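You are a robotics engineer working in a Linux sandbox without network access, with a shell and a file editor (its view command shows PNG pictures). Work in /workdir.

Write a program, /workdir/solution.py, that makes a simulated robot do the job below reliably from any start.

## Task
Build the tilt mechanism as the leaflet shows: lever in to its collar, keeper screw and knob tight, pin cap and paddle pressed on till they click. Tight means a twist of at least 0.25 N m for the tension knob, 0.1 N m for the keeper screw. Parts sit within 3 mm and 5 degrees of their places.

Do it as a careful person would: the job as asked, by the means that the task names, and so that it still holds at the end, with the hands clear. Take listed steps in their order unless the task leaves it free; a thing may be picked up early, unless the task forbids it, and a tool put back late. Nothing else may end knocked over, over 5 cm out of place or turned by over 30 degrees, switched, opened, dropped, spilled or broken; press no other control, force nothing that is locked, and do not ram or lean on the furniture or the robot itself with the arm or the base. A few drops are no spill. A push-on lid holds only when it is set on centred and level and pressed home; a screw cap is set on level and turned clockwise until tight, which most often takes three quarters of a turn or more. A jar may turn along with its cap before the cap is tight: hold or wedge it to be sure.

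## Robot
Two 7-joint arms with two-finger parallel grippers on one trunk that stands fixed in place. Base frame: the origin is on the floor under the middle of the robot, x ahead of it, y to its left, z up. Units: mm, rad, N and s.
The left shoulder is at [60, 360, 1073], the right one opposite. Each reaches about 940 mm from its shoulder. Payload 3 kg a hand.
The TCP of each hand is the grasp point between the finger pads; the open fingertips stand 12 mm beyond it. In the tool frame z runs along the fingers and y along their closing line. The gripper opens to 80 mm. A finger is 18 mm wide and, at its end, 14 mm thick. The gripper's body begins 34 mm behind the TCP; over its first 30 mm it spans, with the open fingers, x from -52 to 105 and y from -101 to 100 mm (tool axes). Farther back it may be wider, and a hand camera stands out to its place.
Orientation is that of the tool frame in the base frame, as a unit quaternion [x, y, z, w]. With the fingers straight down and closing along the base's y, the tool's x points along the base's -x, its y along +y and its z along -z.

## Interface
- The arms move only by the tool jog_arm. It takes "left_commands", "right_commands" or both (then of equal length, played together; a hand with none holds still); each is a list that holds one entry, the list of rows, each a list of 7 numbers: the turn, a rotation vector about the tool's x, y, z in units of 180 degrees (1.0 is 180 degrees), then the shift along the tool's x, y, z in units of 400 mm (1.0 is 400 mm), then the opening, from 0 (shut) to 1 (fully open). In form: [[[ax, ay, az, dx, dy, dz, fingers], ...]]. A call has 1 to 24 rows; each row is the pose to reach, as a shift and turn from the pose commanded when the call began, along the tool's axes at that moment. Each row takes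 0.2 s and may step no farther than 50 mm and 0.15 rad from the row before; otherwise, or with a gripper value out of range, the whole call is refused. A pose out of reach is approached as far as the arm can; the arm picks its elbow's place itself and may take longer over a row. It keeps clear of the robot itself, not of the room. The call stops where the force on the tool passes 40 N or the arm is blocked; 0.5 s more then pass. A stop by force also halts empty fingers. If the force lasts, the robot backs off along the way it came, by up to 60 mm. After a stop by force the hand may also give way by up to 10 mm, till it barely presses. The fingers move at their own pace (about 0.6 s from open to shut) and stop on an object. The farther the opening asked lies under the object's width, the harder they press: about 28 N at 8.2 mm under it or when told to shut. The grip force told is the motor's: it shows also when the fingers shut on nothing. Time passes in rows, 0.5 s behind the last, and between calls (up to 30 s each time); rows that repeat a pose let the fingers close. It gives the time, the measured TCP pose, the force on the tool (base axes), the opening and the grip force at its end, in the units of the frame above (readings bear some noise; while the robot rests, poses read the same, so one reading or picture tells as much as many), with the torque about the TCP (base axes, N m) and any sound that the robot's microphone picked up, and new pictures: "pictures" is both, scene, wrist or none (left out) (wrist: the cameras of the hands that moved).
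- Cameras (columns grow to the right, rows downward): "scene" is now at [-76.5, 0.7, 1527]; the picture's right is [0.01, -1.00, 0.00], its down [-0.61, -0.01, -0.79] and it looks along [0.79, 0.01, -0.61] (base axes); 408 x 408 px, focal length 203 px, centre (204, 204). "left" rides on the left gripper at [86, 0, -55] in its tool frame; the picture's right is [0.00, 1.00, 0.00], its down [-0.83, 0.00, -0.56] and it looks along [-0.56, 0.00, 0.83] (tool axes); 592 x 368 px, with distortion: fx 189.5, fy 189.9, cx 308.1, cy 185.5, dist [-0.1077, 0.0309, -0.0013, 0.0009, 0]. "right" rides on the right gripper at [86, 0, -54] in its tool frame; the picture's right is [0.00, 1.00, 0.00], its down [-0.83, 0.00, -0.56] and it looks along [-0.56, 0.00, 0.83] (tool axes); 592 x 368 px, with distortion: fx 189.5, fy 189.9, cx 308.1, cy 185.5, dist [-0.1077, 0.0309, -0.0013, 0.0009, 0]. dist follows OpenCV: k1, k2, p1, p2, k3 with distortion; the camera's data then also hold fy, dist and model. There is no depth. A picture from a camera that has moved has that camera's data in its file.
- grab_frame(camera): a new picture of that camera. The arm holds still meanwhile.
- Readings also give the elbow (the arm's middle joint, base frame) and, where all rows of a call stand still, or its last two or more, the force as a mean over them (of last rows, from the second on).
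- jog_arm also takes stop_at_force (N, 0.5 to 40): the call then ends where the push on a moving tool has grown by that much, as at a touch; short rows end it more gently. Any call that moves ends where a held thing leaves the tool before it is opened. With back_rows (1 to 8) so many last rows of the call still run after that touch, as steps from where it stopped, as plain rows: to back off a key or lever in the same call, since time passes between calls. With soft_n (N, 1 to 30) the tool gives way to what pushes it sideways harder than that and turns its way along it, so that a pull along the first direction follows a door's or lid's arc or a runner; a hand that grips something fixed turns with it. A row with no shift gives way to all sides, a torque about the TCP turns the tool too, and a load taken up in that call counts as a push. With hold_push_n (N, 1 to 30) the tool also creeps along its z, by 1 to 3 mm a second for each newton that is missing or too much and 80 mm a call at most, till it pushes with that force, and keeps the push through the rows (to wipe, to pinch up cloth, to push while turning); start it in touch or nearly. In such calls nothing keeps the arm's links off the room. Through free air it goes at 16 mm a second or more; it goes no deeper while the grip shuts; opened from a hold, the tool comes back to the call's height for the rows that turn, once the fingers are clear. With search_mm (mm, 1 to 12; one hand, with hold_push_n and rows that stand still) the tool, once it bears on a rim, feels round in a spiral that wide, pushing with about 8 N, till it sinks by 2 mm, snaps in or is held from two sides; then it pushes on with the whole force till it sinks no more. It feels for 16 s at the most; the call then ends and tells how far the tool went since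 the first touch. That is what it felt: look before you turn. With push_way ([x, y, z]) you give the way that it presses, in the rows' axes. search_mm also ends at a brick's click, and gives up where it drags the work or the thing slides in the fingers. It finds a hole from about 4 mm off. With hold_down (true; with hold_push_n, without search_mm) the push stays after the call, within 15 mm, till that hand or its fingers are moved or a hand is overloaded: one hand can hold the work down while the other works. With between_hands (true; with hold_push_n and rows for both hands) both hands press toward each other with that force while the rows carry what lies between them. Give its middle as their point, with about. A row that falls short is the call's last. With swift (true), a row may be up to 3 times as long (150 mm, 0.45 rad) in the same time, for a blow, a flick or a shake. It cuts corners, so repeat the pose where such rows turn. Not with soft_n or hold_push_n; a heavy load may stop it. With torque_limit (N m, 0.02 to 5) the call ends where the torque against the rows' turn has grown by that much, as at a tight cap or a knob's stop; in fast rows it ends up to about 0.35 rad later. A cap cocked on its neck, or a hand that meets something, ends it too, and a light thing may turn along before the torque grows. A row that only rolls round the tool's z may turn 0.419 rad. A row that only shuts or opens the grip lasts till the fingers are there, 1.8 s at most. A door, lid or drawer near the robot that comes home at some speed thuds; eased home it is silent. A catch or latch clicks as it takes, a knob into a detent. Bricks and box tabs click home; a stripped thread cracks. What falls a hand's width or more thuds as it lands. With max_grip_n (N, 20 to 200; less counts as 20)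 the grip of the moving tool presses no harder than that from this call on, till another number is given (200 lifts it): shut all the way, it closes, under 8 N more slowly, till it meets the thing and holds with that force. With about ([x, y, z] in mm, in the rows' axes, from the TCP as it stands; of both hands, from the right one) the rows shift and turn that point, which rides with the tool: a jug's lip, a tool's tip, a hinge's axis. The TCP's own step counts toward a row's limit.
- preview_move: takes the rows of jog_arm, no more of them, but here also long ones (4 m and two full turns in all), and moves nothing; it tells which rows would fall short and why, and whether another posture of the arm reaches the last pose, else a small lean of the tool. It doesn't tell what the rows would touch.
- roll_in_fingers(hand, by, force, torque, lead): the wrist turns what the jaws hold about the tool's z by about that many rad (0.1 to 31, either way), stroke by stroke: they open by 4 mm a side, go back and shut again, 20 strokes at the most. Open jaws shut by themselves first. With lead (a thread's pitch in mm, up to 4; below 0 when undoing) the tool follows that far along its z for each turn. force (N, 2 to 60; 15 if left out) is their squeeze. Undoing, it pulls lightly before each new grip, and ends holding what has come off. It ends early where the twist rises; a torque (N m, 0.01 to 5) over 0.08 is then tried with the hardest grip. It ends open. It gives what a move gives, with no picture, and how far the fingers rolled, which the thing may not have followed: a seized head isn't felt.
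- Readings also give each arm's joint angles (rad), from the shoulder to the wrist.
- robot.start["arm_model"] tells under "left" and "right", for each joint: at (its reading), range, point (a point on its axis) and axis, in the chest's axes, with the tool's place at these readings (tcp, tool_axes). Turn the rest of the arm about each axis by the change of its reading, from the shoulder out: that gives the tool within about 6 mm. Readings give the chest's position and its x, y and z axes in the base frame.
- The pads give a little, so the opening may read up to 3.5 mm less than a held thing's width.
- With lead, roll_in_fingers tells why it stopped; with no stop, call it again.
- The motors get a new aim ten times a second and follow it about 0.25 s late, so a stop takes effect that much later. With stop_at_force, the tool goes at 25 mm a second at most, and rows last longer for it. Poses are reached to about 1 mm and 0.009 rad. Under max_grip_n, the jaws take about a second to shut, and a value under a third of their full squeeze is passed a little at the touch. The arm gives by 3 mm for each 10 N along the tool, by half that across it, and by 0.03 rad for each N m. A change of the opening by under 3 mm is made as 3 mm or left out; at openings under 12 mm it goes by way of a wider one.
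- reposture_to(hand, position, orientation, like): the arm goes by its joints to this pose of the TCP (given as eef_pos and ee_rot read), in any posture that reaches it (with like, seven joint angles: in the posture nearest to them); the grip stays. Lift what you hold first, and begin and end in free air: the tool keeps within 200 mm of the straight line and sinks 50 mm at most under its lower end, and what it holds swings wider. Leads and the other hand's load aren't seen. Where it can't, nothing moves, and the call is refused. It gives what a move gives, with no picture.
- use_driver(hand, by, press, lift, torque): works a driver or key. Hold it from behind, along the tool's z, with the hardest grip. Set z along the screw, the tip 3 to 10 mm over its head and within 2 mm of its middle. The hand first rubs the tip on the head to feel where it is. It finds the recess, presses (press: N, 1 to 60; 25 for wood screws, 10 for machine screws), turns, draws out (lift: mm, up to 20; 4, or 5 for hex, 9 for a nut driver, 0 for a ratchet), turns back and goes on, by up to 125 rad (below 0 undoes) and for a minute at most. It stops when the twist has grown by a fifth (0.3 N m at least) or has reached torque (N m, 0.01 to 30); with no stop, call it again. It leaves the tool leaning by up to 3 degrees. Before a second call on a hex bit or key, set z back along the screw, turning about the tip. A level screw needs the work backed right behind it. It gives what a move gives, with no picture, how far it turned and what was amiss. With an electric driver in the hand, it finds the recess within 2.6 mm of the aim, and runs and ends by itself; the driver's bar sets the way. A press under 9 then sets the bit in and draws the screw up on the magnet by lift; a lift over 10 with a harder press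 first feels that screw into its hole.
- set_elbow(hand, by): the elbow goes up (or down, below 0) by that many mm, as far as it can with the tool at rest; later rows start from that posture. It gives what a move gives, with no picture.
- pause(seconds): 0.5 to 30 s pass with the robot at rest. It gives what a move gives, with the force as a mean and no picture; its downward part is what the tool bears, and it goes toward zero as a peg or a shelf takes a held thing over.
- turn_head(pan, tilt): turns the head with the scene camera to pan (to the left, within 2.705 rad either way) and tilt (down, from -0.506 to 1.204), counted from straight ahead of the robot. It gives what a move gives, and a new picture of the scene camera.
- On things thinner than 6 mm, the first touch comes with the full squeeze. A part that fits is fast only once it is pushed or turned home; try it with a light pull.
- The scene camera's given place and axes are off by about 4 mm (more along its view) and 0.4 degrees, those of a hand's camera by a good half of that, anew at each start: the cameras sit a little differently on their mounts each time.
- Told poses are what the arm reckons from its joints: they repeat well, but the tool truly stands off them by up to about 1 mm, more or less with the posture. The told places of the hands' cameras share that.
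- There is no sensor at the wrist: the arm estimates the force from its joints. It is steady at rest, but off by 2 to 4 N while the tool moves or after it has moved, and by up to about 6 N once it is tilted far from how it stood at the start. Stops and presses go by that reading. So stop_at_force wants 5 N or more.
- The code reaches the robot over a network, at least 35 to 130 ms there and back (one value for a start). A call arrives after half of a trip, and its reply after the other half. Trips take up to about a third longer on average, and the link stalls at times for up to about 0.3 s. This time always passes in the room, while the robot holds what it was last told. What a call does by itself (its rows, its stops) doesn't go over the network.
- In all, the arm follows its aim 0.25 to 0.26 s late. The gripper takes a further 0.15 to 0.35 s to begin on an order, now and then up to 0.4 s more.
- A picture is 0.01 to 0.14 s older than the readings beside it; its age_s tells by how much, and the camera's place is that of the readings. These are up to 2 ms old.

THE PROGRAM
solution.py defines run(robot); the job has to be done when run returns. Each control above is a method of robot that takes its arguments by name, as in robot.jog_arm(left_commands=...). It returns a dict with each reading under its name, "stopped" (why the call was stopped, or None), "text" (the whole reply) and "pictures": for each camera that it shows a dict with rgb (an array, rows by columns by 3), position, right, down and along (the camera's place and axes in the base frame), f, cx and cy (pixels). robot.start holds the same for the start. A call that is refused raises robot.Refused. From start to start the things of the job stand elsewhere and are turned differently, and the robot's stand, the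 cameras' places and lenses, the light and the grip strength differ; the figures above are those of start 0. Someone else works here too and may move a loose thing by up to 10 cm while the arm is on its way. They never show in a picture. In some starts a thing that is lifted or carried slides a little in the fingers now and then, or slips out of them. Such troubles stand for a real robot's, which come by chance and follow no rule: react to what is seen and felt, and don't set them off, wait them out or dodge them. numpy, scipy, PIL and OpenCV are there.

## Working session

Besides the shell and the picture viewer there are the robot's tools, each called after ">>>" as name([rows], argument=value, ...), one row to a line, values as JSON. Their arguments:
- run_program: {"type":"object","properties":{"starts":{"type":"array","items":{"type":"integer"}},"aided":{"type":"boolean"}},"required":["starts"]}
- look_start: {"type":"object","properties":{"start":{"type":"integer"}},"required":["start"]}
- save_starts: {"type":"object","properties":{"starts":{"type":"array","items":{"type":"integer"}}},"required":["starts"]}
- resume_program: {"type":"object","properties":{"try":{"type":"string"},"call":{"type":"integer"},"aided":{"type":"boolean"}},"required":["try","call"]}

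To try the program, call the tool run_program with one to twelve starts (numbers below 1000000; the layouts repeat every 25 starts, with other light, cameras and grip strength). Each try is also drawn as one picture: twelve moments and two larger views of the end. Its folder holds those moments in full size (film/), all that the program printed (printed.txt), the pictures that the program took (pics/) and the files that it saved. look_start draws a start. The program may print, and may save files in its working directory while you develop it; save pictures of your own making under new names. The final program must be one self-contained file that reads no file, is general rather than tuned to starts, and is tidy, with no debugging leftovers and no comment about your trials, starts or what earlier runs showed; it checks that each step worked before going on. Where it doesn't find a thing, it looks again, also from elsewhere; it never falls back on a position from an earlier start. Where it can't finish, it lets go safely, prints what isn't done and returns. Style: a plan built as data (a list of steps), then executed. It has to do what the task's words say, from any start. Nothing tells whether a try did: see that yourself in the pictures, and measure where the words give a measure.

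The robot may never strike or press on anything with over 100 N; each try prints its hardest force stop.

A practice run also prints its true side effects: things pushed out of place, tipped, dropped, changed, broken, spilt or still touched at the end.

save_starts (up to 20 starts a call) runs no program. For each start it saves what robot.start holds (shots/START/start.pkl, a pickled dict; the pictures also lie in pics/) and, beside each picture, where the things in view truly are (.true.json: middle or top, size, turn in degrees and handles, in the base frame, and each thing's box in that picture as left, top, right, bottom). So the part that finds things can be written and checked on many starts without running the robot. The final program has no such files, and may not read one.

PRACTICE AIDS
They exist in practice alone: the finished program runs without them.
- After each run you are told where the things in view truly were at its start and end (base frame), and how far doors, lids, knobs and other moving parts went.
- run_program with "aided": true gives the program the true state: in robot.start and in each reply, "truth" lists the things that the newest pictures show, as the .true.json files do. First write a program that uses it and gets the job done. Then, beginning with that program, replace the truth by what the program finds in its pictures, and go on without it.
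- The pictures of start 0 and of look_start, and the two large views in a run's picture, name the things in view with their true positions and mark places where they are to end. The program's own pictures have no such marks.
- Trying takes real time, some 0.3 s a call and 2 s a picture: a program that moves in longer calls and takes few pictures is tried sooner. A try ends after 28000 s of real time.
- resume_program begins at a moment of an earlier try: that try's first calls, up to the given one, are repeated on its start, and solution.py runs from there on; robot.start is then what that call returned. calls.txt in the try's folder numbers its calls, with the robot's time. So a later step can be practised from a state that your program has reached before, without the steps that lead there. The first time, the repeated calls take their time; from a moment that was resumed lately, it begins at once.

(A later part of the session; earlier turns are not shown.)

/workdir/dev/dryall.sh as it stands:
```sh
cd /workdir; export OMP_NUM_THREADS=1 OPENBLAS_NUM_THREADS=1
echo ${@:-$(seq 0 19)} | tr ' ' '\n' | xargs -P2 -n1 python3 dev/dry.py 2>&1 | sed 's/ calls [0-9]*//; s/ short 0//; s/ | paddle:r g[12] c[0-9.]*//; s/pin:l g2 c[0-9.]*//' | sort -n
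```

```bash
cd /workdir && cat src/c_camera2.py src/f_sight.py
```

```text
# ---------------------------------------------------------------- finding things

CELL = 2.5
FREELY = 0.75  # a fit that may lean freely finds more support by chance


def ramp(value, low, high):
    return np.clip((value - low) / (high - low), 0, 1)


def cells(low, high):
    return np.stack(np.meshgrid(np.arange(low[0], high[0], CELL), np.arange(low[1], high[1], CELL), indexing="ij"), -1)


def square(centre, radius):
    return centre + np.moveaxis(np.mgrid[-radius:radius + 1, -radius:radius + 1, :1], 0, -1)[:, :, 0]


def beyond(board, points):
    """How far the points lie outside the board's outline."""
    return (np.abs(apply(inv(board), points)[..., :2]) - (175, 450)).max(-1)


def floor(board, points, margin=0):
    """The height of the board or the table under the points."""
    return np.where(beyond(board, points) < margin, BOARD, TABLE)


def head_down(name, pose):
    """Whether this is the screw on its head, for which one that lies or leans is easily taken."""
    return name == "screw" and pose[2, 2] < -0.9


def gleam(shot, pose, moves):
    """How much brighter the head of a lying screw shows than what is next to it, for each move in the picture."""
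    if abs(pose[2, 2]) > 0.9:
        return 5
    spots = np.array([(-4.8, 0, 13.2), (-2.3, 0, 9), (-2, 4.2, 13.4), (-2, -4.2, 13.4)])
    tones = shot.sample(shot.tone, shot.project(apply(frame(pose[:3, 2], pose[:3, 3]), spots)) + moves)
    return 10 * np.tanh(3 * (tones[..., 0] - tones[..., 1:].max(-1)))


class Evidence:
    """The colours in some shots, leaving out the pixels that known things explain."""

    def __init__(self, shots, board=None, blockers=()):
        self.shots, self.board, self.blockers, self.known = shots, board, blockers, {}
        self.lookalikes = [thing for thing in blockers if thing[0] is not SHAPES["board"]]

    def layers(self, colour):
        if colour not in self.known:
            self.known[colour] = [np.float32(self.colours(shot, colour)) for shot in self.shots]
        return zip(self.shots, self.known[colour])

    def colours(self, shot, colour):
        """For each pixel: how much it looks like the colour, if it counts, and its vote for or against a part of that colour."""
        height, width = shot.rgb.shape[:2]
        spread = lambda values: cv2.resize(np.float32(values).reshape(height // 4, width // 4), (width, height))
        eye, rays = shot.camera[:3, 3], shot.rays(np.mgrid[1.5:width:4, 1.5:height:4].T.reshape(-1, 2))
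        alike = {"orange": (), "red": (SHAPES["stop"], SHAPES[DRIVER], SHAPES["surroundings"])}.get(colour, SHAPES.values())
        counts = shot.sees(eye + 1000 * rays, [thing for thing in self.lookalikes if thing[0] in alike], 3)
        red, green, blue = np.moveaxis(np.log((shot.smooth + 10) / (shot.hand.wood + 10)), 2, 0)
        if colour == "wood":
            return np.dstack([ramp(red - blue, -0.3, -0.15) * ramp(green, -0.9, -0.6), spread(counts) ** 2])
        behind = eye + rays * (TABLE - eye[2]) / np.minimum(rays[:, 2:], -0.01)
        table = spread((apply(inv(self.board), behind)[:, :2] > (-218, -595)).all(1)) * (blue - red < 0.75)
        behind = eye + rays * (BOARD - eye[2]) / np.minimum(rays[:, 2:], -0.01)
        bare = np.uint8(np.where((table > 0.5) | (colour == "speck"), shot.rgb[..., 2], shot.hand.wood[2]))
        around = np.log((cv2.medianBlur(bare, 17 if colour == "speck" else 125) + 10.0) / (shot.hand.wood[2] + 10))
        on_board, hue = spread(beyond(self.board, behind)) < -3, blue - red
        table_hue = np.median(np.r_[hue[(table > 0.5) & ~on_board & (hue > 0.3)], 0.48])
        unlike_table = np.maximum(ramp(table_hue - hue, 0.04, 0.1), ramp(around - blue, 0.1, 0.3)) * ramp(hue, 0.14, 0.24)
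        grey = np.maximum(ramp(hue, 0.05, 0.22) * on_board, cv2.morphologyEx(np.float32(unlike_table), cv2.MORPH_OPEN, None))
        plain = ramp(green - red, -0.3, -0.1)
        like = {"grey": np.maximum(grey, ramp(-green, 0.6, 1)) * plain,
                "dark": np.maximum(grey * ramp(-green, 0, 0.3), ramp(-green, 0.5, 0.9)) * plain,
                "speck": np.maximum(grey * on_board, ramp(np.abs(around - blue), 0.05, 0.25)) * ramp(green - red, -0.08, -0.02),
                "red": ramp(red + blue - 2 * green, 0.3, 0.6),
                "orange": ramp(red - blue, 0.25, 0.55) * ramp(green - blue, 0, 0.15)}[colour]
        counts, sure = spread(counts) ** 2 * table, 1 if colour in ("red", "orange") else ramp(hue, 0.14, 0.3)
        return np.dstack([like, counts, cv2.GaussianBlur((like * (0.5 + 0.9 * sure) - 0.4) * counts, (0, 0), 1)])

    def agreement(self, colour, points):
        """How much the shots agree that the points have the colour; near shots count most."""
        total = weights = 0
        for shot, layers in self.layers(colour):
            values = shot.sample(layers, shot.project(points))
            weight = values[..., 1] * (300 / np.maximum(norm(points - shot.camera[:3, 3]), 200)) ** 3
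            total, weights = total + weight * values[..., 0], weights + weight
        return np.float32(total / (weights + 0.15))

    def painted(self, name, pose):
        """How well the inside of a part at this pose has the part's colours."""
        shares = []
        for colour, low, high in PARTS[name].paints:
            points = SHAPES[name].between(low, high)
            shares.append(self.agreement(colour, apply(pose, 0.8 * points + 0.2 * points.mean(0))).mean())
        return np.mean(shares)

    def cover(self, name, turns, middles, centre):
        """For each of many poses near the centre, the votes of the pixels that the part would cover."""
        points, normals = SHAPES[name].skin[:, None] @ np.float32(turns.as_matrix()).transpose(0, 2, 1)
        points, total = points + np.float32(middles)[:, None], 0
        for shot, layers in self.layers(PARTS[name].paints[-1][0]):
            sight = points - np.float32(shot.camera[:3, 3])
            areas = np.abs((normals * sight).sum(-1)) / norm(sight) ** 3 * norm(centre - shot.camera[:3, 3]) ** 2
            total = total + (areas * shot.sample(layers, shot.project(points))[..., 2]).mean(1)
        return 2 * total / len(self.shots) - 0.03 * np.maximum(floor(self.board, points, -2) - points[..., 2], 0).max(1)

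    def tumbled(self, name, centre, radius):
        """Yields poses near the centre in which a part, lying in any way at all, best covers its colour in the shots."""
        shape, chance, found = SHAPES[name], np.random.default_rng(0), []
        spots = centre * (1, 1, 0) + chance.uniform((-radius, -radius, TABLE), (radius, radius, BOARD + 65), (60000, 3))
        spots = spots[np.argsort(-self.agreement(PARTS[name].paints[-1][0], spots))[:600]]
        turns = Rotation.random(3000, random_state=0)
        middles = chance.choice(spots, 3000) + 0.6 * turns.apply(chance.choice(shape.skin[0], 3000))
        best = np.argsort(-self.cover(name, turns, middles, centre))
        for count, spread in zip((300, 150, 100, 60, 40, 30, 30, 20, 20, 20), np.geomspace(1, 0.12, 10)):
            parents = np.repeat(best[:count], 900 // count)
            steps = chance.normal(0, spread, (len(parents), 7)) * (np.arange(len(parents)) % (900 // count) > 0)[:, None]
            turns = Rotation.from_rotvec(steps[:, :3] * min(0.5, 20 / shape.size.max())) * turns[parents]
            turns, middles = turns * Rotation.from_rotvec(0.4 * steps[:, 3:4] * Z), middles[parents] + 4 * steps[:, 4:]
            scores = self.cover(name, turns, middles, centre).reshape(count, -1)
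            best = (scores.argmax(1) + np.arange(count) * scores.shape[1])[np.argsort(-scores.max(1))]
        for axes, middle in zip(turns[best].as_matrix(), middles[best]):
            if not any(norm(middle - at) < 8 and angle(axes[:, 2], other[:, 2]) < 15
                       and (PARTS[name].spin < 180 or abs(axes[:, 0] @ other[:, 0]) > 0.95) for other, at in found):
                found.append((axes, middle))
                yield rigid(axes, middle) @ shift(-shape.middle)

    def candidates(self, name, rest, ground, count):
        """The likeliest poses of a part that rests in the given way somewhere on the ground."""
        shape = SHAPES[name]
        radius = (norm(apply(rest, shape.corners)[:, :2]).max() // CELL + 4) * CELL
        around = cells((-radius, -radius), (radius + 1, radius + 1))
        headings = np.zeros(1) if PARTS[name].spin < 180 and abs(rest[2, 2]) > 0.99 else np.arange(0, 360, 7.5 if radius > 70 else 20)
        slices = []
        for colour, low, high in PARTS[name].paints:
            heights = apply(rest, shape.between(low, high))[:, 2]
            for share in (0.03, 0.48, 0.95) if np.ptp(heights) > 12 and abs(rest[2, 2]) > 0.9 else (0.48,):
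                height = heights.min() + share * np.ptp(heights)
                points = np.dstack([around, around[..., :1] * 0 + height]).reshape(-1, 3)
                slices.append((self.agreement(colour, ground + height * Z) ** 2, points, low, high))
        scores = np.zeros((len(headings), *ground.shape[:2]), np.float32)
        for score, yaw in zip(scores, headings):
            local = [(apply(inv(turn(Z, yaw) @ rest), points), low, high) for _, points, low, high in slices]
            away = np.array([np.max([shape.distance(p), low - p[:, 2], p[:, 2] - high], 0) for p, low, high in local])
            inside, halo = away < 0.3, (away > 2) & (away < 7)
            kernels = np.float32(inside / inside.sum() - 0.7 * halo / halo.sum()).reshape(-1, *around.shape[:2])
            matches = [cv2.filter2D(seen, -1, kernel, borderType=cv2.BORDER_CONSTANT) for (seen, *_), kernel in zip(slices, kernels)]
            score += np.sum(matches, 0) + 8 * (len(PARTS[name].paints) > 1) * np.min(matches, 0)  # both colours have to show
        index = np.indices(scores.shape, sparse=True)
        for _ in range(count):
            k, i, j = np.unravel_index(scores.argmax(), scores.shape)
            yield shift(ground[i, j]) @ turn(Z, headings[k]) @ rest
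            alike = np.abs((headings - headings[k] + 180) % 360 - 180) < 50
            scores[alike[index[0]] & (np.hypot(index[1] - i, index[2] - j) * CELL < max(0.55 * radius, 10))] = -9

    def weigh(self, name, found, least=0):
        """Lets a fit's support count the part's colours too; at the table's front edge or the leaflet it shows only these."""
        between = np.interp(apply(inv(self.board) @ found.pose, SHAPES[name].middle)[0], (-212, -204, 180, 190), (0, 1, 1, 0))
        found.support *= max(ramp(self.painted(name, found.pose), -0.1, 0.6), least) * ramp(found.count, 0, 30) * between
        return found

    def overlap(self, name, pose):
        """How deep a part at this pose would reach into the known things."""
        points = apply(pose, SHAPES[name].cloud)
        return -min(shape.distance(apply(inv(at), points)).min() for shape, at in self.blockers)

    def nearest(self, point, count):
        return sorted(self.shots, key=lambda s: norm(s.camera[:3, 3] - point) + 999 * ~s.sees(point[None], self.blockers)[0])[:count]

    def scan_screw(self, ground, poses):
        """The screw is too small and shiny to be drawn onto its edges, so its poses are tried all over a bit of ground."""
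        origin = ground.mean((0, 1))
        shots = self.nearest(origin, 3)
        scores = np.zeros((len(poses), *ground.shape[:2]), np.float32)
        for shot in shots:
            moves = (shot.project(ground + 4 * Z) - shot.project(origin + 4 * Z))[:, :, None]
            for score, pose in zip(scores, shift(origin) @ poses):
                own = np.float32(shot.along_edges(SHAPES["screw"], pose, moves) + gleam(shot, pose, moves))
                score += cv2.GaussianBlur(own + cv2.dilate(own, None), (0, 0), 0.6) / 2 / len(shots)
        k, i, j = np.unravel_index(scores.argmax(), scores.shape)
        best = shift(ground[i, j]) @ poses[k]
        room = min(shape.distance(apply(inv(pose), ground[i, j][None] + 4 * Z))[0] for shape, pose in self.lookalikes)
        return Fit(best, scores.max() / 60 * ramp(self.painted("screw", best), 0, 0.25) * ramp(room, -20, 14), 0)

    def refit(self, name, pose):
        """Fits a part that should be very near the pose."""
        middle = apply(pose, SHAPES[name].middle)
        if name == "screw":
            foot = middle * (1, 1, 0) + lowest(name, pose) * Z
            return self.scan_screw(square(foot, 3), [shift(-foot) @ pose])
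        return self.weigh(name, fit(SHAPES[name], pose, self.shots, (2, 2, 0.1, 0.1, 0.1, 2), blockers=self.blockers), 0.3)

    def examine(self, name, pose):
        """Fits a part near the pose; at the board's edge it may lean."""
        shape, middle = SHAPES[name], apply(pose, SHAPES[name].middle)
        if name == "screw":
            lying = [turn(Z, yaw) @ resting(name, *PARTS[name].rests[0]) for yaw in range(0, 360, 15)]
            ground = square(middle, 8)
            ground[..., 2] = floor(self.board, ground)
            return self.scan_screw(ground, lying + [resting(name, *INVERTED)])
        outside = beyond(self.board, apply(pose, shape.corners))
        poses, slack = [pose], (4, 4, 0.5, 0.3, 0.3, 8)
        if outside.min() < 2 and outside.max() > -2 and shape.size.max() < 100:
            out = unit([beyond(self.board, middle + axis) - beyond(self.board, middle) for axis in np.eye(3)])
            edge = (middle - out * beyond(self.board, middle)) * (1, 1, 0) + BOARD * Z
            poses.append(about(grounded(name, pose, BOARD), edge, turn(np.cross(Z, out), 19)))
            slack = (4, 4, 3, 8, 8, 8)
        reaches = (6, 4, 3, 2, 1.5) if shape.size.max() > 30 else (3, 2, 1.5, 1.5)
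        fits = [fit(shape, pose, self.nearest(middle, 4), slack, reaches, self.blockers) for pose in poses]
        return self.weigh(name, max(fits, key=lambda f: f.support))

    def judged(self, name, found):
        """The fit with its support raised by how well it covers the part's colour, and lowered if it would sink in or float."""
        corners, middle = apply(found.pose, SHAPES[name].corners), apply(found.pose, SHAPES[name].middle)
        height, overlap = (corners[:, 2] - floor(self.board, corners, -2)).min(), self.overlap(name, found.pose)
        cover = self.cover(name, Rotation.from_matrix(found.pose[None, :3, :3]), middle[None], middle)[0]
        doubt = max(ramp(-height, 2, 6), ramp(overlap, 5, 9), ramp(min(height, -overlap), 2.5, 6))
        return replace(found, support=(found.support + 0.15 * (cover - 0.3)) * (1 - 0.5 * doubt))

    def loosen(self, name, pose, rounds):
        """Fits a part that may lean, perch or have slid: tries from poses scattered around the best one so far."""
        shape, chance, best = SHAPES[name], np.random.default_rng(0), Fit(pose, -1, 0)
        spread = np.r_[2 + shape.size / 12, [min(400 / shape.size.max(), 12)] * 3]
        for i in range(rounds):
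            centre = best.pose @ shift(shape.middle)
            start = centre @ twist(chance.normal(0, spread) * (chance.random(6) < 0.45) * (i > 0)) @ inv(centre) @ best.pose
< truncated lines 232-287 >
...ts + radius * circle))) for radius in (bright, dark)]
    contrast = np.sort(tones[0] - tones[1])[:, :len(circle) // 2].mean(1)
    return contrast.max(), spots[contrast.argmax(), 0]


def find_tip(shot, length):
    """The tip of the held screwdriver in the tool's frame, or None: the dark spot in which its shiny shaft ends."""
    tone = shot.smooth.mean(2)
    dark = cv2.GaussianBlur(np.log((cv2.medianBlur(np.uint8(tone), 15) + np.float32(15.5)) / (tone + 15)), (0, 0), 0.6)
    tips = np.array(list(itertools.product(np.arange(-25, 25, 0.25), np.arange(-15, 15, 0.25), [length])))
    at = lambda share, side=0: shot.sample(dark, shot.project(apply(shot.tool, tips * share + side * Y)), cv2.INTER_CUBIC)
    shaft = np.mean([np.minimum(at(share), 0.08) for share in np.arange(0.7, 0.96, 0.03)], 0)
    merit = at(0.99) + shaft - np.maximum(at(1.06), 0) - (at(0.99, 4.5) + at(0.99, -4.5)) / 2
    return tips[merit.argmax()] if merit.max() > 0.17 else None


def find_board(shots):
    xy = cells((450, -750), (1070, 850))
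    ground = np.dstack([xy, np.full(xy.shape[:2], BOARD)])
    wood = Evidence(shots).agreement("wood", ground)
    best = cv2.blur(wood, (int(900 / CELL), int(350 / CELL)), borderType=cv2.BORDER_CONSTANT).argmax()
    pose = shift(ground.reshape(-1, 3)[best])
    return fit(SHAPES["board"], pose, shots, (8, 8, 0, 0, 0, 2), (8, 6, 4, 3, 2, 1.5), axes=pose)


# ---------------------------------------------------------------- looking

class NoView(Trouble):
    """A place cannot be looked at."""


def view(bench, hand, points, distance, earlier=(), *unhidden, steep=False):
    """A picture of the points from a free side on which little hides them, and on which no earlier one was taken."""
    bench.park(hand.other)
    target, points = (points.min(0) + points.max(0)) / 2, points[::len(points) // 40 + 1]
    blockers = [(shape, inv(pose)) for shape, pose in bench.things(*unhidden)]
    _, extents, axes = np.linalg.svd(points - points.mean(0))
    across = np.eye(3) - np.outer(axes[0], axes[0]) * (extents[0] > 3 * extents[1])  # a rod has to be seen from around it
    tools, costs = [], []
    for azimuth, tilt, farther in itertools.product(range(-120, 121, 20), (0, -11, -22, 12), (1, 1.17, 1.35)):
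        tool = turn(Z, azimuth) @ turn(Y, tilt) @ DOWN
        camera = tool @ hand.lens
        eye = target - unit(camera[:3, 2] - 0.45 * steep * camera[:3, 1]) * distance * farther
        hidden = np.any([shape.hides(apply(back, points), apply(back, eye), 0) for shape, back in blockers], 0)
        repeats = sum(ramp(angle(across @ camera[:3, 2], across @ shot.camera[:3, 2]), 35, 15) for shot in earlier)
        tools.append(shift(eye - camera[:3, 3]) @ tool)
        costs.append(8 * hidden.mean() + 5 * repeats + abs(tilt) / 30 + 3 * (farther - 1) + apart(tools[-1], hand.aim) / 200)
    best, _ = bench.rate(hand, [[tool] for tool in tools], 80, bench.cloud(hand), costs, 15)
    if best is None:
        raise NoView(f"the {hand.name} hand has no place to look from")
    bench.travel(hand, tools[best], 80)
    return hand.look()


def views(bench, hand, name, pose, count, earlier=()):
    """Pictures of a part from several sides; the loose screw shows best from close above."""
    shots, steep = list(earlier), name == "screw" and name not in bench.mounted
    distance = 105 if steep else 125 + 0.45 * SHAPES[name].size.max()
    for _ in range(count):
        shots.append(view(bench, hand, apply(pose, SHAPES[name].cloud), distance, shots, name, steep=steep))
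    return shots


def looker(bench, name, point):
    """The hand to look at a point with: the part's own, unless the point lies well on the other side."""
    hand = bench.hand_for(name)
    return hand if (point[1] - bench.board[1, 3]) * hand.side > -120 else hand.other


def levelled(bench, name, pose):
    """The pose set flat on the board or the table, if it is nearly so."""
    axis, middle = pose[:3, 2], apply(pose, SHAPES[name].middle)
    for slope, _ in PARTS[name].rests:
        level = unit(axis * (1, 1, 0) + 1e-6 * X) * np.cos(np.radians(slope)) + Z * np.sin(np.radians(slope))
        flat = about(pose, middle, swing(axis, level))
        for height in (BOARD, TABLE):
            if angle(axis, level) < 6 and abs(grounded(name, flat, height) - flat)[2, 3] < 2.5:
                return grounded(name, flat, height)
    return pose


def either_way(name, pose):
    return [pose, pose @ shift(0, 0, SHAPES[name].size[2]) @ turn(X, 180)]


def collar_end(bench, shots, pose):
    """The loose lever's pose, slid along itself and turned round till its collar and its ends fit too."""
    starts = [end @ shift(0, 0, z) for end in either_way("lever", pose) for z in range(-21, 22, 3)]
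    slack = (1, 1, 1, 0.3, 0.3, 0.3)
    return ranked(fit(SHAPES["lever"], start, shots, slack, (3, 2, 1.5), bench.things("lever")) for start in starts)[0].pose


def open_end(bench, shots, pose):
    """The loose cap's pose, turned over if its hole shows at the other end."""
    ends = either_way("cap", pose)
    facing = lambda shot, i: unit(ends[i][:3, 3] - shot.camera[:3, 3]) @ ends[i][:3, 2]
    while True:
        shot, i = max(itertools.product(shots, (0, 1)), key=lambda pair: facing(*pair))
        if facing(shot, i) > 0.45 or len(shots) > 4:
            return ends[i if find_ring(shot, ends[i], 6, 2)[0] > 0.3 else 1 - i]
        shots = views(bench, shot.hand, "cap", pose, 1, shots)


def confirm(bench, name, pose, least):
    """Looks closely at where a loose part is thought to be; returns the best fit, and notes it if it has the least support."""
    hand = looker(bench, name, apply(pose, SHAPES[name].middle))
    shots = views(bench, hand, name, pose, 3 if name == "screw" else 2)
    evidence = Evidence(shots, bench.board, bench.things(name))
    found = evidence.examine(name, pose)
    if found.support < 0.4 or head_down(name, found.pose):
        found = evidence.scrutinise(name, pose, pose)
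        if found.support > 0.08 and name not in ("screw", "plate"):  # one more view decides
            shots = views(bench, hand, name, found.pose, 1, shots)
            found = Evidence(shots, bench.board, bench.things(name)).scrutinise(name, pose, found.pose)
    if found.support > least:
        right_way = {"cap": open_end, "lever": collar_end}.get(name)
        pose = right_way(bench, shots, found.pose) if right_way else found.pose
        bench.poses[name] = levelled(bench, name, either_way(name, pose)[name in REVERSIBLE and bool(pose[2, 2] < 0)])
        bench.missing.pop(name, None)
        bench.rivals.pop(name, None)
    return found


def likely_poses(bench, name):
    """Yields where a missing part may be: where it was last seen, then around there, then all over the table."""
    last, radius = bench.missing.get(name), 120 + SHAPES[name].size.max() / 2
    if last is not None:
        yield from [last, *bench.rivals.get(name, ())]
    start = apply(bench.board, (0, 400 * bench.hand_for(name).side, 0)) if last is None else apply(last, SHAPES[name].middle)
    centres = sorted(apply(bench.board, list(itertools.product((-120, 70), range(-450, 631, 180), [0]))), key=lambda c: norm(c - start))
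    patch = np.array(list(itertools.product((-60, 0, 60), (-60, 0, 60), [5])))
    for centre in [start * (1, 1, 0) + BOARD * Z] + centres:
        shots = []
        try:
            for _ in range(2):
                shots.append(view(bench, looker(bench, name, centre), centre + patch, 200, shots))
        except NoView:
            continue
        evidence = Evidence(shots, bench.board, bench.things())
        fits = evidence.search(name, centre, radius)
        if name not in ("screw", "plate"):
            fits += [evidence.loosen(name, pose, 12) for pose in itertools.islice(evidence.tumbled(name, centre, radius), 3)]
        yield from (found.pose for found in distinct(name, fits)[:2] if found.support > 0.18)


def locate(bench, name):
    """Makes sure where a loose part lies; a place where it hardly shows, or that has twice been tried in vain, comes last."""
    if name in bench.poses:
        bench.missing[name] = bench.poses.pop(name)
    doubtful = []
    for pose in likely_poses(bench, name):
        in_vain = sum(norm(apply(pose, SHAPES[name].middle) - point) < 40 for point in bench.vain[name]) > 1
        with suppress(NoView):
            doubtful.append(Fit(pose, 0.21, 0) if in_vain else confirm(bench, name, pose, 0.21))
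        if name in bench.poses:
            return
    bench.vain[name] = []
    for found in distinct(name, doubtful)[:2]:
        if found.support > 0.12 and confirm(bench, name, found.pose, 0.12).support > 0.12:
            return
    raise Trouble(f"the {name} is not to be found")


def distinct(name, fits):
    """The fits that are not at the place of a better one, best first."""
    fits = ranked(fits)
    middles = [apply(found.pose, SHAPES[name].middle) for found in fits]
    return [found for i, found in enumerate(fits) if all(norm(middles[i] - other) > 20 for other in middles[:i])]


def fit_plate(bench, pose, shots, slack, reaches):
    """Fits the plate, with what is on it, near the pose."""
    blockers = bench.things("plate", *bench.mounted) + [(SHAPES[name], pose @ seat) for name, seat in bench.mounted.items()]
    found = fit(SHAPES["plate"], pose, shots, (slack, slack, 1, 0, 0, slack / 2), reaches, blockers, pose)
    found.pose = grounded("plate", found.pose, BOARD)
    return found


def sight_plate(bench, hand, shots=()):
    """Measures the plate anew; if it is not where it was, looks for it around there."""
    plate = bench.poses["plate"]
    shots = list(shots) or views(bench, hand, "plate", plate, 1)
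    found = fit_plate(bench, plate, shots, 2, (4, 3, 2, 1.5))
    if found.support < 0.3:
        shots = views(bench, hand, "plate", plate, 2, shots)
        evidence = Evidence(shots, bench.board, bench.things("plate", *bench.mounted))
        poses = [plate] + [found.pose for found in evidence.search("plate", plate[:3, 3], 260)]
        found = max((fit_plate(bench, pose, shots, 6, (8, 6, 4, 3, 2, 1.5)) for pose in poses), key=lambda f: f.support)
        if found.support < 0.22:
            raise Trouble("the plate is not to be found")
    bench.poses["plate"], bench.watcher = found.pose, hand


def check_load(bench, hand, shot):
    """Measures how the part lies in the fingers."""
    name = hand.held
    pose, blockers = bench.pose(name), bench.things(name)
    if name == "screw":  # the lower it hangs, the nearer to the camera its head shows
        contrast, centre = find_ring(shot, pose @ shift(0, 0, 14.6), 3.6, 5.2)
        nearer = centre @ unit(apply(inv(pose), shot.camera[:3, 3]) * (1, 1, 0))
        pose = pose @ shift(0, 0, -np.clip(nearer, 0, 2.5) * (contrast > 0 and not hand.grip.rough))
    elif name == DRIVER:
        pose = fit(SHAPES[name], pose, [shot], (1, 0.3, 1.5, 0.3, 0.3, 0.1), (6, 4, 3, 2, 1.5), blockers, hand.pose).pose
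    else:  # it may have slid down between the pads; too little of the cap shows to tell
        down = unit(hand.pose[:3, 1] * hand.pose[2, 1] - Z)
        fits = [fit(SHAPES[name], shift(slid * down) @ pose, [shot], (1, 0.1, 0.5, 0.2, 0.4, 0.2), blockers=blockers, axes=hand.pose)
                for slid in ((0,) if name == "cap" else (0, 3, 6, 9))]
        merits = [max(fits[0].support, 0.19), *(found.support * share for found, share in zip(fits[1:], (0.86, 0.76, 0.68)))]
        pose = fits[np.argmax(merits)].pose
    hand.grip = replace(hand.grip, pose=inv(pose) @ hand.pose)


def seated(bench, name, shots):
    """The pose of a part if the shots show it where it was put on the plate, else None."""
    put = bench.pose(name)
    if name == "screw":  # it shows best by filling the dark hole in the keeper
        hole = bench.poses["plate"] @ shift(*SCREW_HOLE, 59.5)
        return put if max(find_ring(shot, hole, 5.5, 1.8)[0] for shot in shots) < 0.55 else None
    found = fit(SHAPES[name], put, shots, (2, 2, 2, 2, 2, 2), (5, 4, 3, 2, 1.5), bench.things(name))
    off = (apply(inv(put) @ found.pose, SHAPES[name].middle) - SHAPES[name].middle) / (3.5, 3.5, 6 if name == "cap" else 3.5)
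    return found.pose if found.support > PARTS[name].plain and norm(off) < 1 and angle(found.pose[:3, 2], put[:3, 2]) < 9 else None


def check_seat(bench, hand, name):
    """Looks whether a part is where it was put on the plate, and returns its pose there; if not, it counts as loose."""
    shots = []
    for count in (1 + (name == "cap"), 1, 1):  # from one side, a cap that has fallen right down looks seated
        shots = views(bench, hand, name, bench.pose(name), count, shots)
        sight_plate(bench, hand, shots)
        pose = seated(bench, name, shots)
        if pose is not None:
            return inv(bench.poses["plate"]) @ pose
    bench.poses[name] = bench.pose(name)
    del bench.mounted[name]
    raise Trouble(f"the {name} is not in its seat")


def survey(bench):
    """Looks over the table with both hands, and finds the board and the parts."""
    shots = []
    for hand, places in ((bench.left, ((630, 170), (740, 200), (750, 440), (630, 460))),
                         (bench.right, ((630, -70), (740, -100), (750, -340), (630, -360)))):
        hand.fingers(80)
        own = [hand.look()]
        for x, y in places:
            hand.line(shift(x, y, 925) @ turn(Y, 12 * (x > 700)) @ DOWN)
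            own.append(hand.look())
        hand.line(parked(hand))
        find_pads(hand, own[:3])
        calibrate(hand, own)
        shots += own
    board = find_board(shots)
    if board.support < 0.15:
        raise Trouble("the parts board is not to be found")
    bench.poses = {"board": board.pose, "surroundings": board.pose}
    ground = apply(board.pose, list(itertools.product(range(-160, 161, 10), range(-430, 431, 10), [0])))
    for hand in bench.hands:
        colours = [shot.sample(shot.smooth, shot.project(ground[shot.sees(ground)])) for shot in shots if shot.hand is hand]
        hand.wood = np.median(np.vstack(colours), 0)
    for least, name in itertools.product((0.33, 0.15), PARTS):
        if name not in bench.poses:
            found, *others = distinct(name, Evidence(shots, bench.board, bench.things()).search(name, bench.board[:3, 3], 999))
            if found.support > least:
                bench.poses[name] = levelled(bench, name, found.pose)
                bench.rivals[name] = [other.pose for other in others[:3] if other.support > 0.75 * found.support]
    for name in PARTS:
        if name not in bench.poses:
            with suppress(Trouble):  # it may yet show when its neighbours are gone
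                locate(bench, name)


def calibrate_cameras(bench):
    for hand in bench.hands[::-1]:
        shots = views(bench, hand, "plate", bench.poses["plate"], 4)
        sight_plate(bench, hand, shots)
        bench.poses["plate"] = grounded("plate", calibrate(hand, shots, bench.poses["plate"]), BOARD)
```

```bash
cd /workdir && time sh dev/dryall.sh 2>&1 | cut -c1-220
```

```text
0 sim 1295 pics 124 cpu 36 housing:l g11 c2.7 | screw:r g999 c6.1
1 sim 1259 pics 124 cpu 36  | screw:r g999 c5.9
2 sim 1227 pics 119 cpu 42 cap:r g0 c8.1 | cap:r g5 c5.8
3 sim 1266 pics 121 cpu 41 paddle:r g2 c1.8
4 sim 1323 pics 130 cpu 46 stop:l g3 c2.5 | screw:r g1 c6.7
5 sim 1338 pics 128 cpu 45 plate:l g3 c0.8 |  | screw:r g999 c7.3
6 sim 1268 pics 123 cpu 42 
7 sim 1295 pics 129 cpu 46 short 1 paddle:r g2 c1.5
8 sim 1275 pics 125 cpu 42 paddle:r g2 c1.6
9 sim 1263 pics 123 cpu 40 paddle:r g2 c1.5
10 sim 1371 pics 130 cpu 48  | screw:r g999 c5.5
11 sim 1345 pics 123 cpu 45 plate:l g2 c0.6
12 sim 1314 pics 128 cpu 55 stop:l g30 c9.0 |  | screw:r g999 c8.2
13 sim 1248 pics 119 cpu 44 plate:l g3 c1.0 | 
14 sim 1252 pics 123 cpu 41 
15 sim 1314 pics 130 cpu 50  | keeper:r g5 c3.6 | screw:r g999 c6.3
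16 sim 1219 pics 115 cpu 38 
17 sim 1291 pics 124 cpu 46  | screw:r g1 c6.7
18 sim 1325 pics 132 cpu 44 screw:r g999 c5.0
19 sim 1237 pics 119 cpu 35 paddle:r g2 c1.6
real	7m34.907s
user	14m31.774s
sys	0m3.237s
```

```bash
cd /workdir && cat src/h_steps.py | head -270
```

```text
# ---------------------------------------------------------------- the steps

KNOB_LEAD = 1.5
SLID_OUT = 182.5  # the screwdriver's tip should be no farther from the left hand's grasp point
STROKE_LEAD = 0.75  # how far the keeper screw sinks in one stroke
DRIVEN = (-3.8, 0.5)  # between these heights over the driven screw's top the screwdriver's tip is in its recess
LOOSE = 5.5  # and below this one it may be in the recess of the screw that is not yet driven
PRESSES = (8, 14, 20, 25, 29, 33, 36, 42, 50)
NUDGES = [np.zeros(3)] * 2 + [apply(turn(Z, degrees), (size, 0, 0)) for size, degrees in
                              ((1, 0), (1, 180), (1, 90), (1, 270), (2, 45), (2, 225), (2, 135), (2, 315), (2.5, 180), (2.5, 0))]
# The screwdriver's pose as it passes from hand to hand, and the left hand's grips from behind.
# The two hands close crosswise, so that each one's pads true up what the other's leave free.
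MEETING = frame((0, 4, 3), (680, -130, 920))
FROM_BEHIND, FROM_ASIDE = grips(180, 29.2, (0,), (90, 270)), PARTS[DRIVER].grips[:2]
# Where the left hand holds against the push of the right one.
BACKINGS = {"cap": SEATS["pin"] @ shift(0, 0, 91.5), "paddle": frame(Y, (LEVER_HOLE[0], 33, 36))}


def clear_ground(bench, poses):
    """Moves aside what stands where the plate is to come."""
    for name in movable(bench):
        if min(gap(SHAPES["plate"], pose, apply(bench.pose(name), SHAPES[name].cloud)) for pose in poses) < 9:
            set_aside(bench, name)


def hold_board(bench, hand):
    """Presses the board down with the shut fingers; the push lasts till the hand is moved."""
    spots = apply(bench.board, list(itertools.product((-150, -110, -70, -30), hand.side * np.arange(260, 440, 35), [17])))
    ways = [[shift(spot + up * Z) @ turn(Z, roll) @ DOWN for up in (0, 70)] for spot in spots for roll in (0, 45, -45, 90, -90)]
    best, _ = bench.rate(hand, ways, 0, bench.cloud(hand), tight=6)
    if best is None:
        raise Trouble("there is no room to hold the board")
    bench.travel(hand, ways[best][1], 0)
    hand.feel(shift(0, 0, -8) @ ways[best][0], step=3)
    hand.rows([hand.aim] * 6, hold_push_n=20, hold_down=True)


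def draw_plate(bench):
    """Hooks the shut fingers behind the nearer cheek and draws the plate toward the robot."""
    plate = bench.poses["plate"]
    toward = -np.sign(plate[0, 1]) * plate[:3, 1]
    pull = toward * np.clip(plate[0, 3] - 790, 30, 90)
    clear_ground(bench, [shift(share * pull) @ plate for share in (0.5, 1)])
    hooks = [shift(10 * toward) @ plate @ shift(-5, 0, 52) @ turn(Z, 90 * np.sign(plate[0, 1])) @ turn(Y, pitch) @ DOWN
             for pitch in (-15, -22, -29)]
    rated = [(*bench.rate(hand, [[hook, shift(0, 0, 40) @ hook] for hook in hooks], 0, bench.points()), hand) for hand in bench.hands]
    best, _, hand = min(rated, key=lambda r: r[1])
    if best is None:
        raise Trouble("the plate is out of reach")
    bench.park(hand)
    hold_board(bench, hand.other)
    bench.travel(hand, shift(0, 0, 40) @ hooks[best], 0)
    if not hand.feel(hooks[best], step=4):
        hand.feel(shift(pull + 10 * toward + 14 * Z) @ hooks[best], force=36, step=5)
    hand.feel(shift(-6 * toward) @ hand.aim, shift(0, 0, 40) @ hand.aim, force=15, step=5)
    hand.other.line(shift(0, 0, 30) @ hand.other.aim, step=6)


def bring_plate(bench):
    work = bench.board @ WORK
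    clear_ground(bench, [work])
    if "plate" not in bench.poses:
        locate(bench, "plate")
    if apart(bench.poses["plate"], work) > 6:
        if not direct_move(bench, "plate", on_floor(work), bench.hands, movable(bench)):
            draw_plate(bench)
            withdraw(bench)
            survey(bench)  # the board may have slid along
        hand = fetch(bench, "plate", on_floor(work)).hand
        set_down(bench, hand, on_floor(work))
    sight_plate(bench, bench.left)
    if apart(bench.poses["plate"], work) > 10:
        raise Trouble("the plate is not at the place for the work")


def bring(bench, name):
    """Fetches a part and holds it before its seat; returns the turn that it has there."""
    hand = bench.hand_for(name)
    if bench.watcher is not hand:
        sight_plate(bench, hand)
    fetch(bench, name, in_seat(bench, name))
    return approach(bench, hand, in_seat(bench, name))


def take_aim(bench, hand):
    """Measures the load and, where enough of it shows, the plate in one picture."""
    shot = hand.look()
    shot.blockers.append((hand.other.shape(), hand.other.pose))
    if hand.held != DRIVER:
        check_load(bench, hand, shot)
    found = fit_plate(bench, bench.poses["plate"], [shot], 1.5, (4, 3, 2, 1.5))
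    if found.support > 0.3 and found.count > 100:
        bench.poses["plate"] = found.pose


def insert(bench, hand, spin):
    """Slides the load into its seat by feel; where it bears on something, tries a little to the sides."""
    name, part = hand.held, PARTS[hand.held]
    take_aim(bench, hand)
    seat, way = bench.seat(name), np.array(part.way, float)
    at = lambda point: seat @ shift(point) @ spin @ hand.grip.pose
    hand.feel(at(way[0]))
    depth = way[0, 2]
    for count, nudge in enumerate(NUDGES):
        ahead = [(*way[np.abs(way[:, 2] - depth).argmin(), :2], depth), *way[way[:, 2] < depth], way[-1] - 3 * Z]
        hand.feel(*(at(point + nudge[:2] @ part.stray) for point in ahead), force=part.push if count else 6, step=part.pace)
        if not hand.bears(hand.grip):
            raise Trouble(f"the {name} has left the fingers")
        depth = (inv(seat) @ bench.pose(name))[2, 3]
        if depth - way[-1, 2] <= part.home + count * part.give:
            bench.mounted[name] = inv(bench.poses["plate"]) @ seat @ shift(way[-1])
            return
        hand.line(shift(4 * seat[:3, 2]) @ hand.aim, step=4)
        depth += 4
    hand.feel(shift((way[0, 2] - depth) * seat[:3, 2]) @ hand.aim, force=20, step=4)
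    raise Trouble(f"the {name} does not go in")


def mount(bench, name):
    hand = bench.hand_for(name)
    if name not in bench.mounted:
        insert(bench, hand, bring(bench, name))
        let_go(hand)
    check_seat(bench, hand, name)


def set_screw(bench, name):
    mount(bench, name)
    check_seat(bench, bench.right, "keeper")


def touch(bench, hand, spot):
    """Sets the shut fingertips against a spot whose z points out of it; returns the force read before the touch."""
    pitches = [(pitch, spin) for pitch in (-28, -40, -55, 40, 55) for spin in range(0, 360, 15)]
    tips = [turn(Z, spin) @ turn(Y, pitch) @ DOWN @ shift(9.2 * np.sign(pitch), 0, -12.4) for pitch, spin in pitches]
    ways = [[spot @ shift(0, 0, out) @ tip for out in (4, 10, 20)] for tip in tips]
    best, _ = bench.rate(hand, ways, 0, bench.cloud(hand), [abs(pitch) / 15 for pitch, _ in pitches], 0)
    if best is None:
        raise Trouble(f"the {hand.name} hand has no room to press")
    bench.travel(hand, ways[best][-1], 0)
    hand.feel(ways[best][0], step=4)
    idle = hand.force
    if not hand.feel(spot @ shift(0, 0, -8) @ tips[best], force=5, step=1):
        raise Trouble(f"the {hand.name} hand felt nothing to press on")
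    return idle


def clicked(bench):
    return any("snap" in sound or "click" in sound for hand in bench.hands for sound in hand.sounds)


def squeeze(bench, idles):
    """Presses with both hands across the plate, equally hard and harder step by step, till it clicks; then eases off."""
    left, right = bench.hands
    ways = [-hand.side * bench.poses["plate"][:3, 1] for hand in bench.hands]
    forces, out = (PRESSES[:5], 0) if right.held else (PRESSES, 12)
    for force in forces:
        goals = [shift(way * np.clip((force + (hand.force - idle) @ way) / 2.4, 0, 6)) @ hand.aim
                 for hand, way, idle in zip(bench.hands, ways, idles)]
        reply = left.rows([blend(left.aim, goals[0], 0.5), goals[0]], partner=[blend(right.aim, goals[1], 0.5), goals[1]])
        if clicked(bench) or reply["stopped"]:
            break
    eased = [[shift(share * ((hand.pose - hand.aim)[:3, 3] - out * way)) @ hand.aim for share in np.linspace(0, 1, 9)[1:]]
             for hand, way in zip(bench.hands, ways)]
    left.rows(eased[0], partner=eased[1])


def press_on(bench, name):
    """The right hand pushes a part on till it clicks, while the left one holds against it."""
    left, right = bench.hands
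    if name == "paddle" and name not in bench.mounted:
        bench.mounted["lever"] = check_seat(bench, right, "lever")
    spin = None if name in bench.mounted else bring(bench, name)
    if spin is not None:
        left.sounds, right.sounds = [], []
    if not clicked(bench):
        idle = touch(bench, left, bench.poses["plate"] @ BACKINGS[name])
        if spin is not None:
            own = right.force
            insert(bench, right, spin)
            if name == "cap" and not clicked(bench):  # let go too early, it may spring off
                squeeze(bench, (idle, own))
            let_go(right)
            if not clicked(bench) and seated(bench, name, [right.look()]) is None:
                left.feel(shift(15 * bench.poses["plate"][:3, 1]) @ left.aim, force=15, step=5)
                check_seat(bench, right, name)
                idle = touch(bench, left, bench.poses["plate"] @ BACKINGS[name])
        if not clicked(bench):
            squeeze(bench, (idle, touch(bench, right, bench.pose(name) @ shift(0, 0, SHAPES[name].size[2] + 2))))
        left.feel(shift(15 * bench.poses["plate"][:3, 1]) @ left.aim, force=15, step=5)
    check_seat(bench, right, name)
    if not clicked(bench):
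        raise Trouble(f"the {name} has not clicked")


def screw_on_knob(bench):
    """Sets the knob on the stud and turns it till it is down and tight."""
    hand = bench.left
    if "knob" in bench.mounted:
        grip, place = PARTS["knob"].grips[0], on_floor(bench.pose("knob"))
        cost, pose = access(bench, hand, "knob", grip, place, bench.cloud(hand, "knob"))
        if cost == np.inf:
            raise Trouble("there is no room to turn the knob")
        bench.travel(hand, shift(0, 0, 50) @ pose @ grip.pose, grip.width + 12)
        hand.feel(pose @ grip.pose, step=4)
    else:
        insert(bench, hand, bring(bench, "knob"))
        grip, hand.held, hand.grip = hand.grip, None, None
    to_go, tight = (bench.mounted["knob"] - SEATS["knob"])[2, 3], False
    for _ in range(8):
        reply = hand.work("roll_in_fingers", by=20, force=30, torque=0.4, lead=KNOB_LEAD)
        to_go, tight = to_go - reply["fingers rolled"] * KNOB_LEAD / (2 * np.pi), "twist" in (reply["stopped"] or "")
        if reply["stopped"] or to_go < -5:
            break
    if tight and to_go > 3.5:  # it has jammed on the way down
        hand.work("roll_in_fingers", by=-3, force=30, torque=1, lead=-KNOB_LEAD)
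    bench.mounted["knob"] = SEATS["knob"] @ shift(0, 0, 0 if tight and to_go < 3.5 else np.clip(to_go, 5, 10))
    hand.asked = 0
    hand.fingers(grip.width + 10)
    hand.feel(shift(0, 0, 45) @ hand.aim, force=12, step=5)
    if not (tight and to_go < 3.5):
        raise Trouble("the knob is not down and tight")
    check_seat(bench, hand, "knob")


def hand_over(bench, giver, choices):
    """Passes the screwdriver to the other hand, which takes it in one of the given grips."""
    taker = giver.other
    bench.park(taker)
    bench.travel(giver, MEETING @ giver.grip.pose)
    shots = [giver.look()]
    check_load(bench, giver, shots[0])
    ways = [[bench.pose(DRIVER) @ grip.pose @ shift(0, 0, -out) for out in (0, 25, 55)] for grip in choices]
    best, _ = bench.rate(taker, ways, 46, bench.cloud(taker), [grip.cost for grip in choices])
    if best is None:
        raise Trouble("there is no room to pass the screwdriver")
    bench.travel(taker, ways[best][-1], 46)
    shots.append(taker.look())
    shots[1].blockers.append((giver.shape(), giver.pose))
    pose = fit(SHAPES[DRIVER], bench.pose(DRIVER), shots, (1.5, 1.5, 1.5, 1, 1, 1)).pose
    rolls, openings = [0, 7.5, -7.5, 15, -15], []
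    for roll in rolls:  # the opening is least where the pads lie on flats of the handle
        grip = replace(choices[best], pose=turn(Z, roll) @ choices[best].pose)
        taker.fingers(46)
        if not taker.feel(pose @ grip.pose, force=8, step=5):
            taker.fingers(0)
        if not grip.width + 0.6 < taker.opening < 38:
            break
        openings.append(taker.opening)
        if len(openings) == 5:
            rolls.append(rolls[np.argmin(openings)])
    grip = replace(grip, width=np.clip(taker.opening, grip.width, 33))
    if not taker.bears(grip):
        taker.fingers(46)
        taker.feel(ways[best][-1], force=15, step=5)
        raise Trouble(f"the {taker.name} hand did not get hold of the screwdriver")
    taker.held, taker.move, taker.grip = DRIVER, replace(giver.move, grip=grip), grip
    giver.grip = replace(giver.grip, width=38)
    let_go(giver)
    giver.line(giver.aim @ shift(0, 0, -50), step=15)
    bench.park(giver)


def sight_tip(hand):
    """Measures where the screwdriver's tip is: how far out by a touch on the board below, and how far aside by sight."""
    touched, length = hand.feel(shift(0, 0, -70) @ hand.aim, force=5), hand.pose[2, 3] - BOARD
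    hand.line(shift(0, 0, 45) @ hand.aim, step=10)
    tip = find_tip(hand.look(), length) if touched and hand.bears(hand.grip) else None
```

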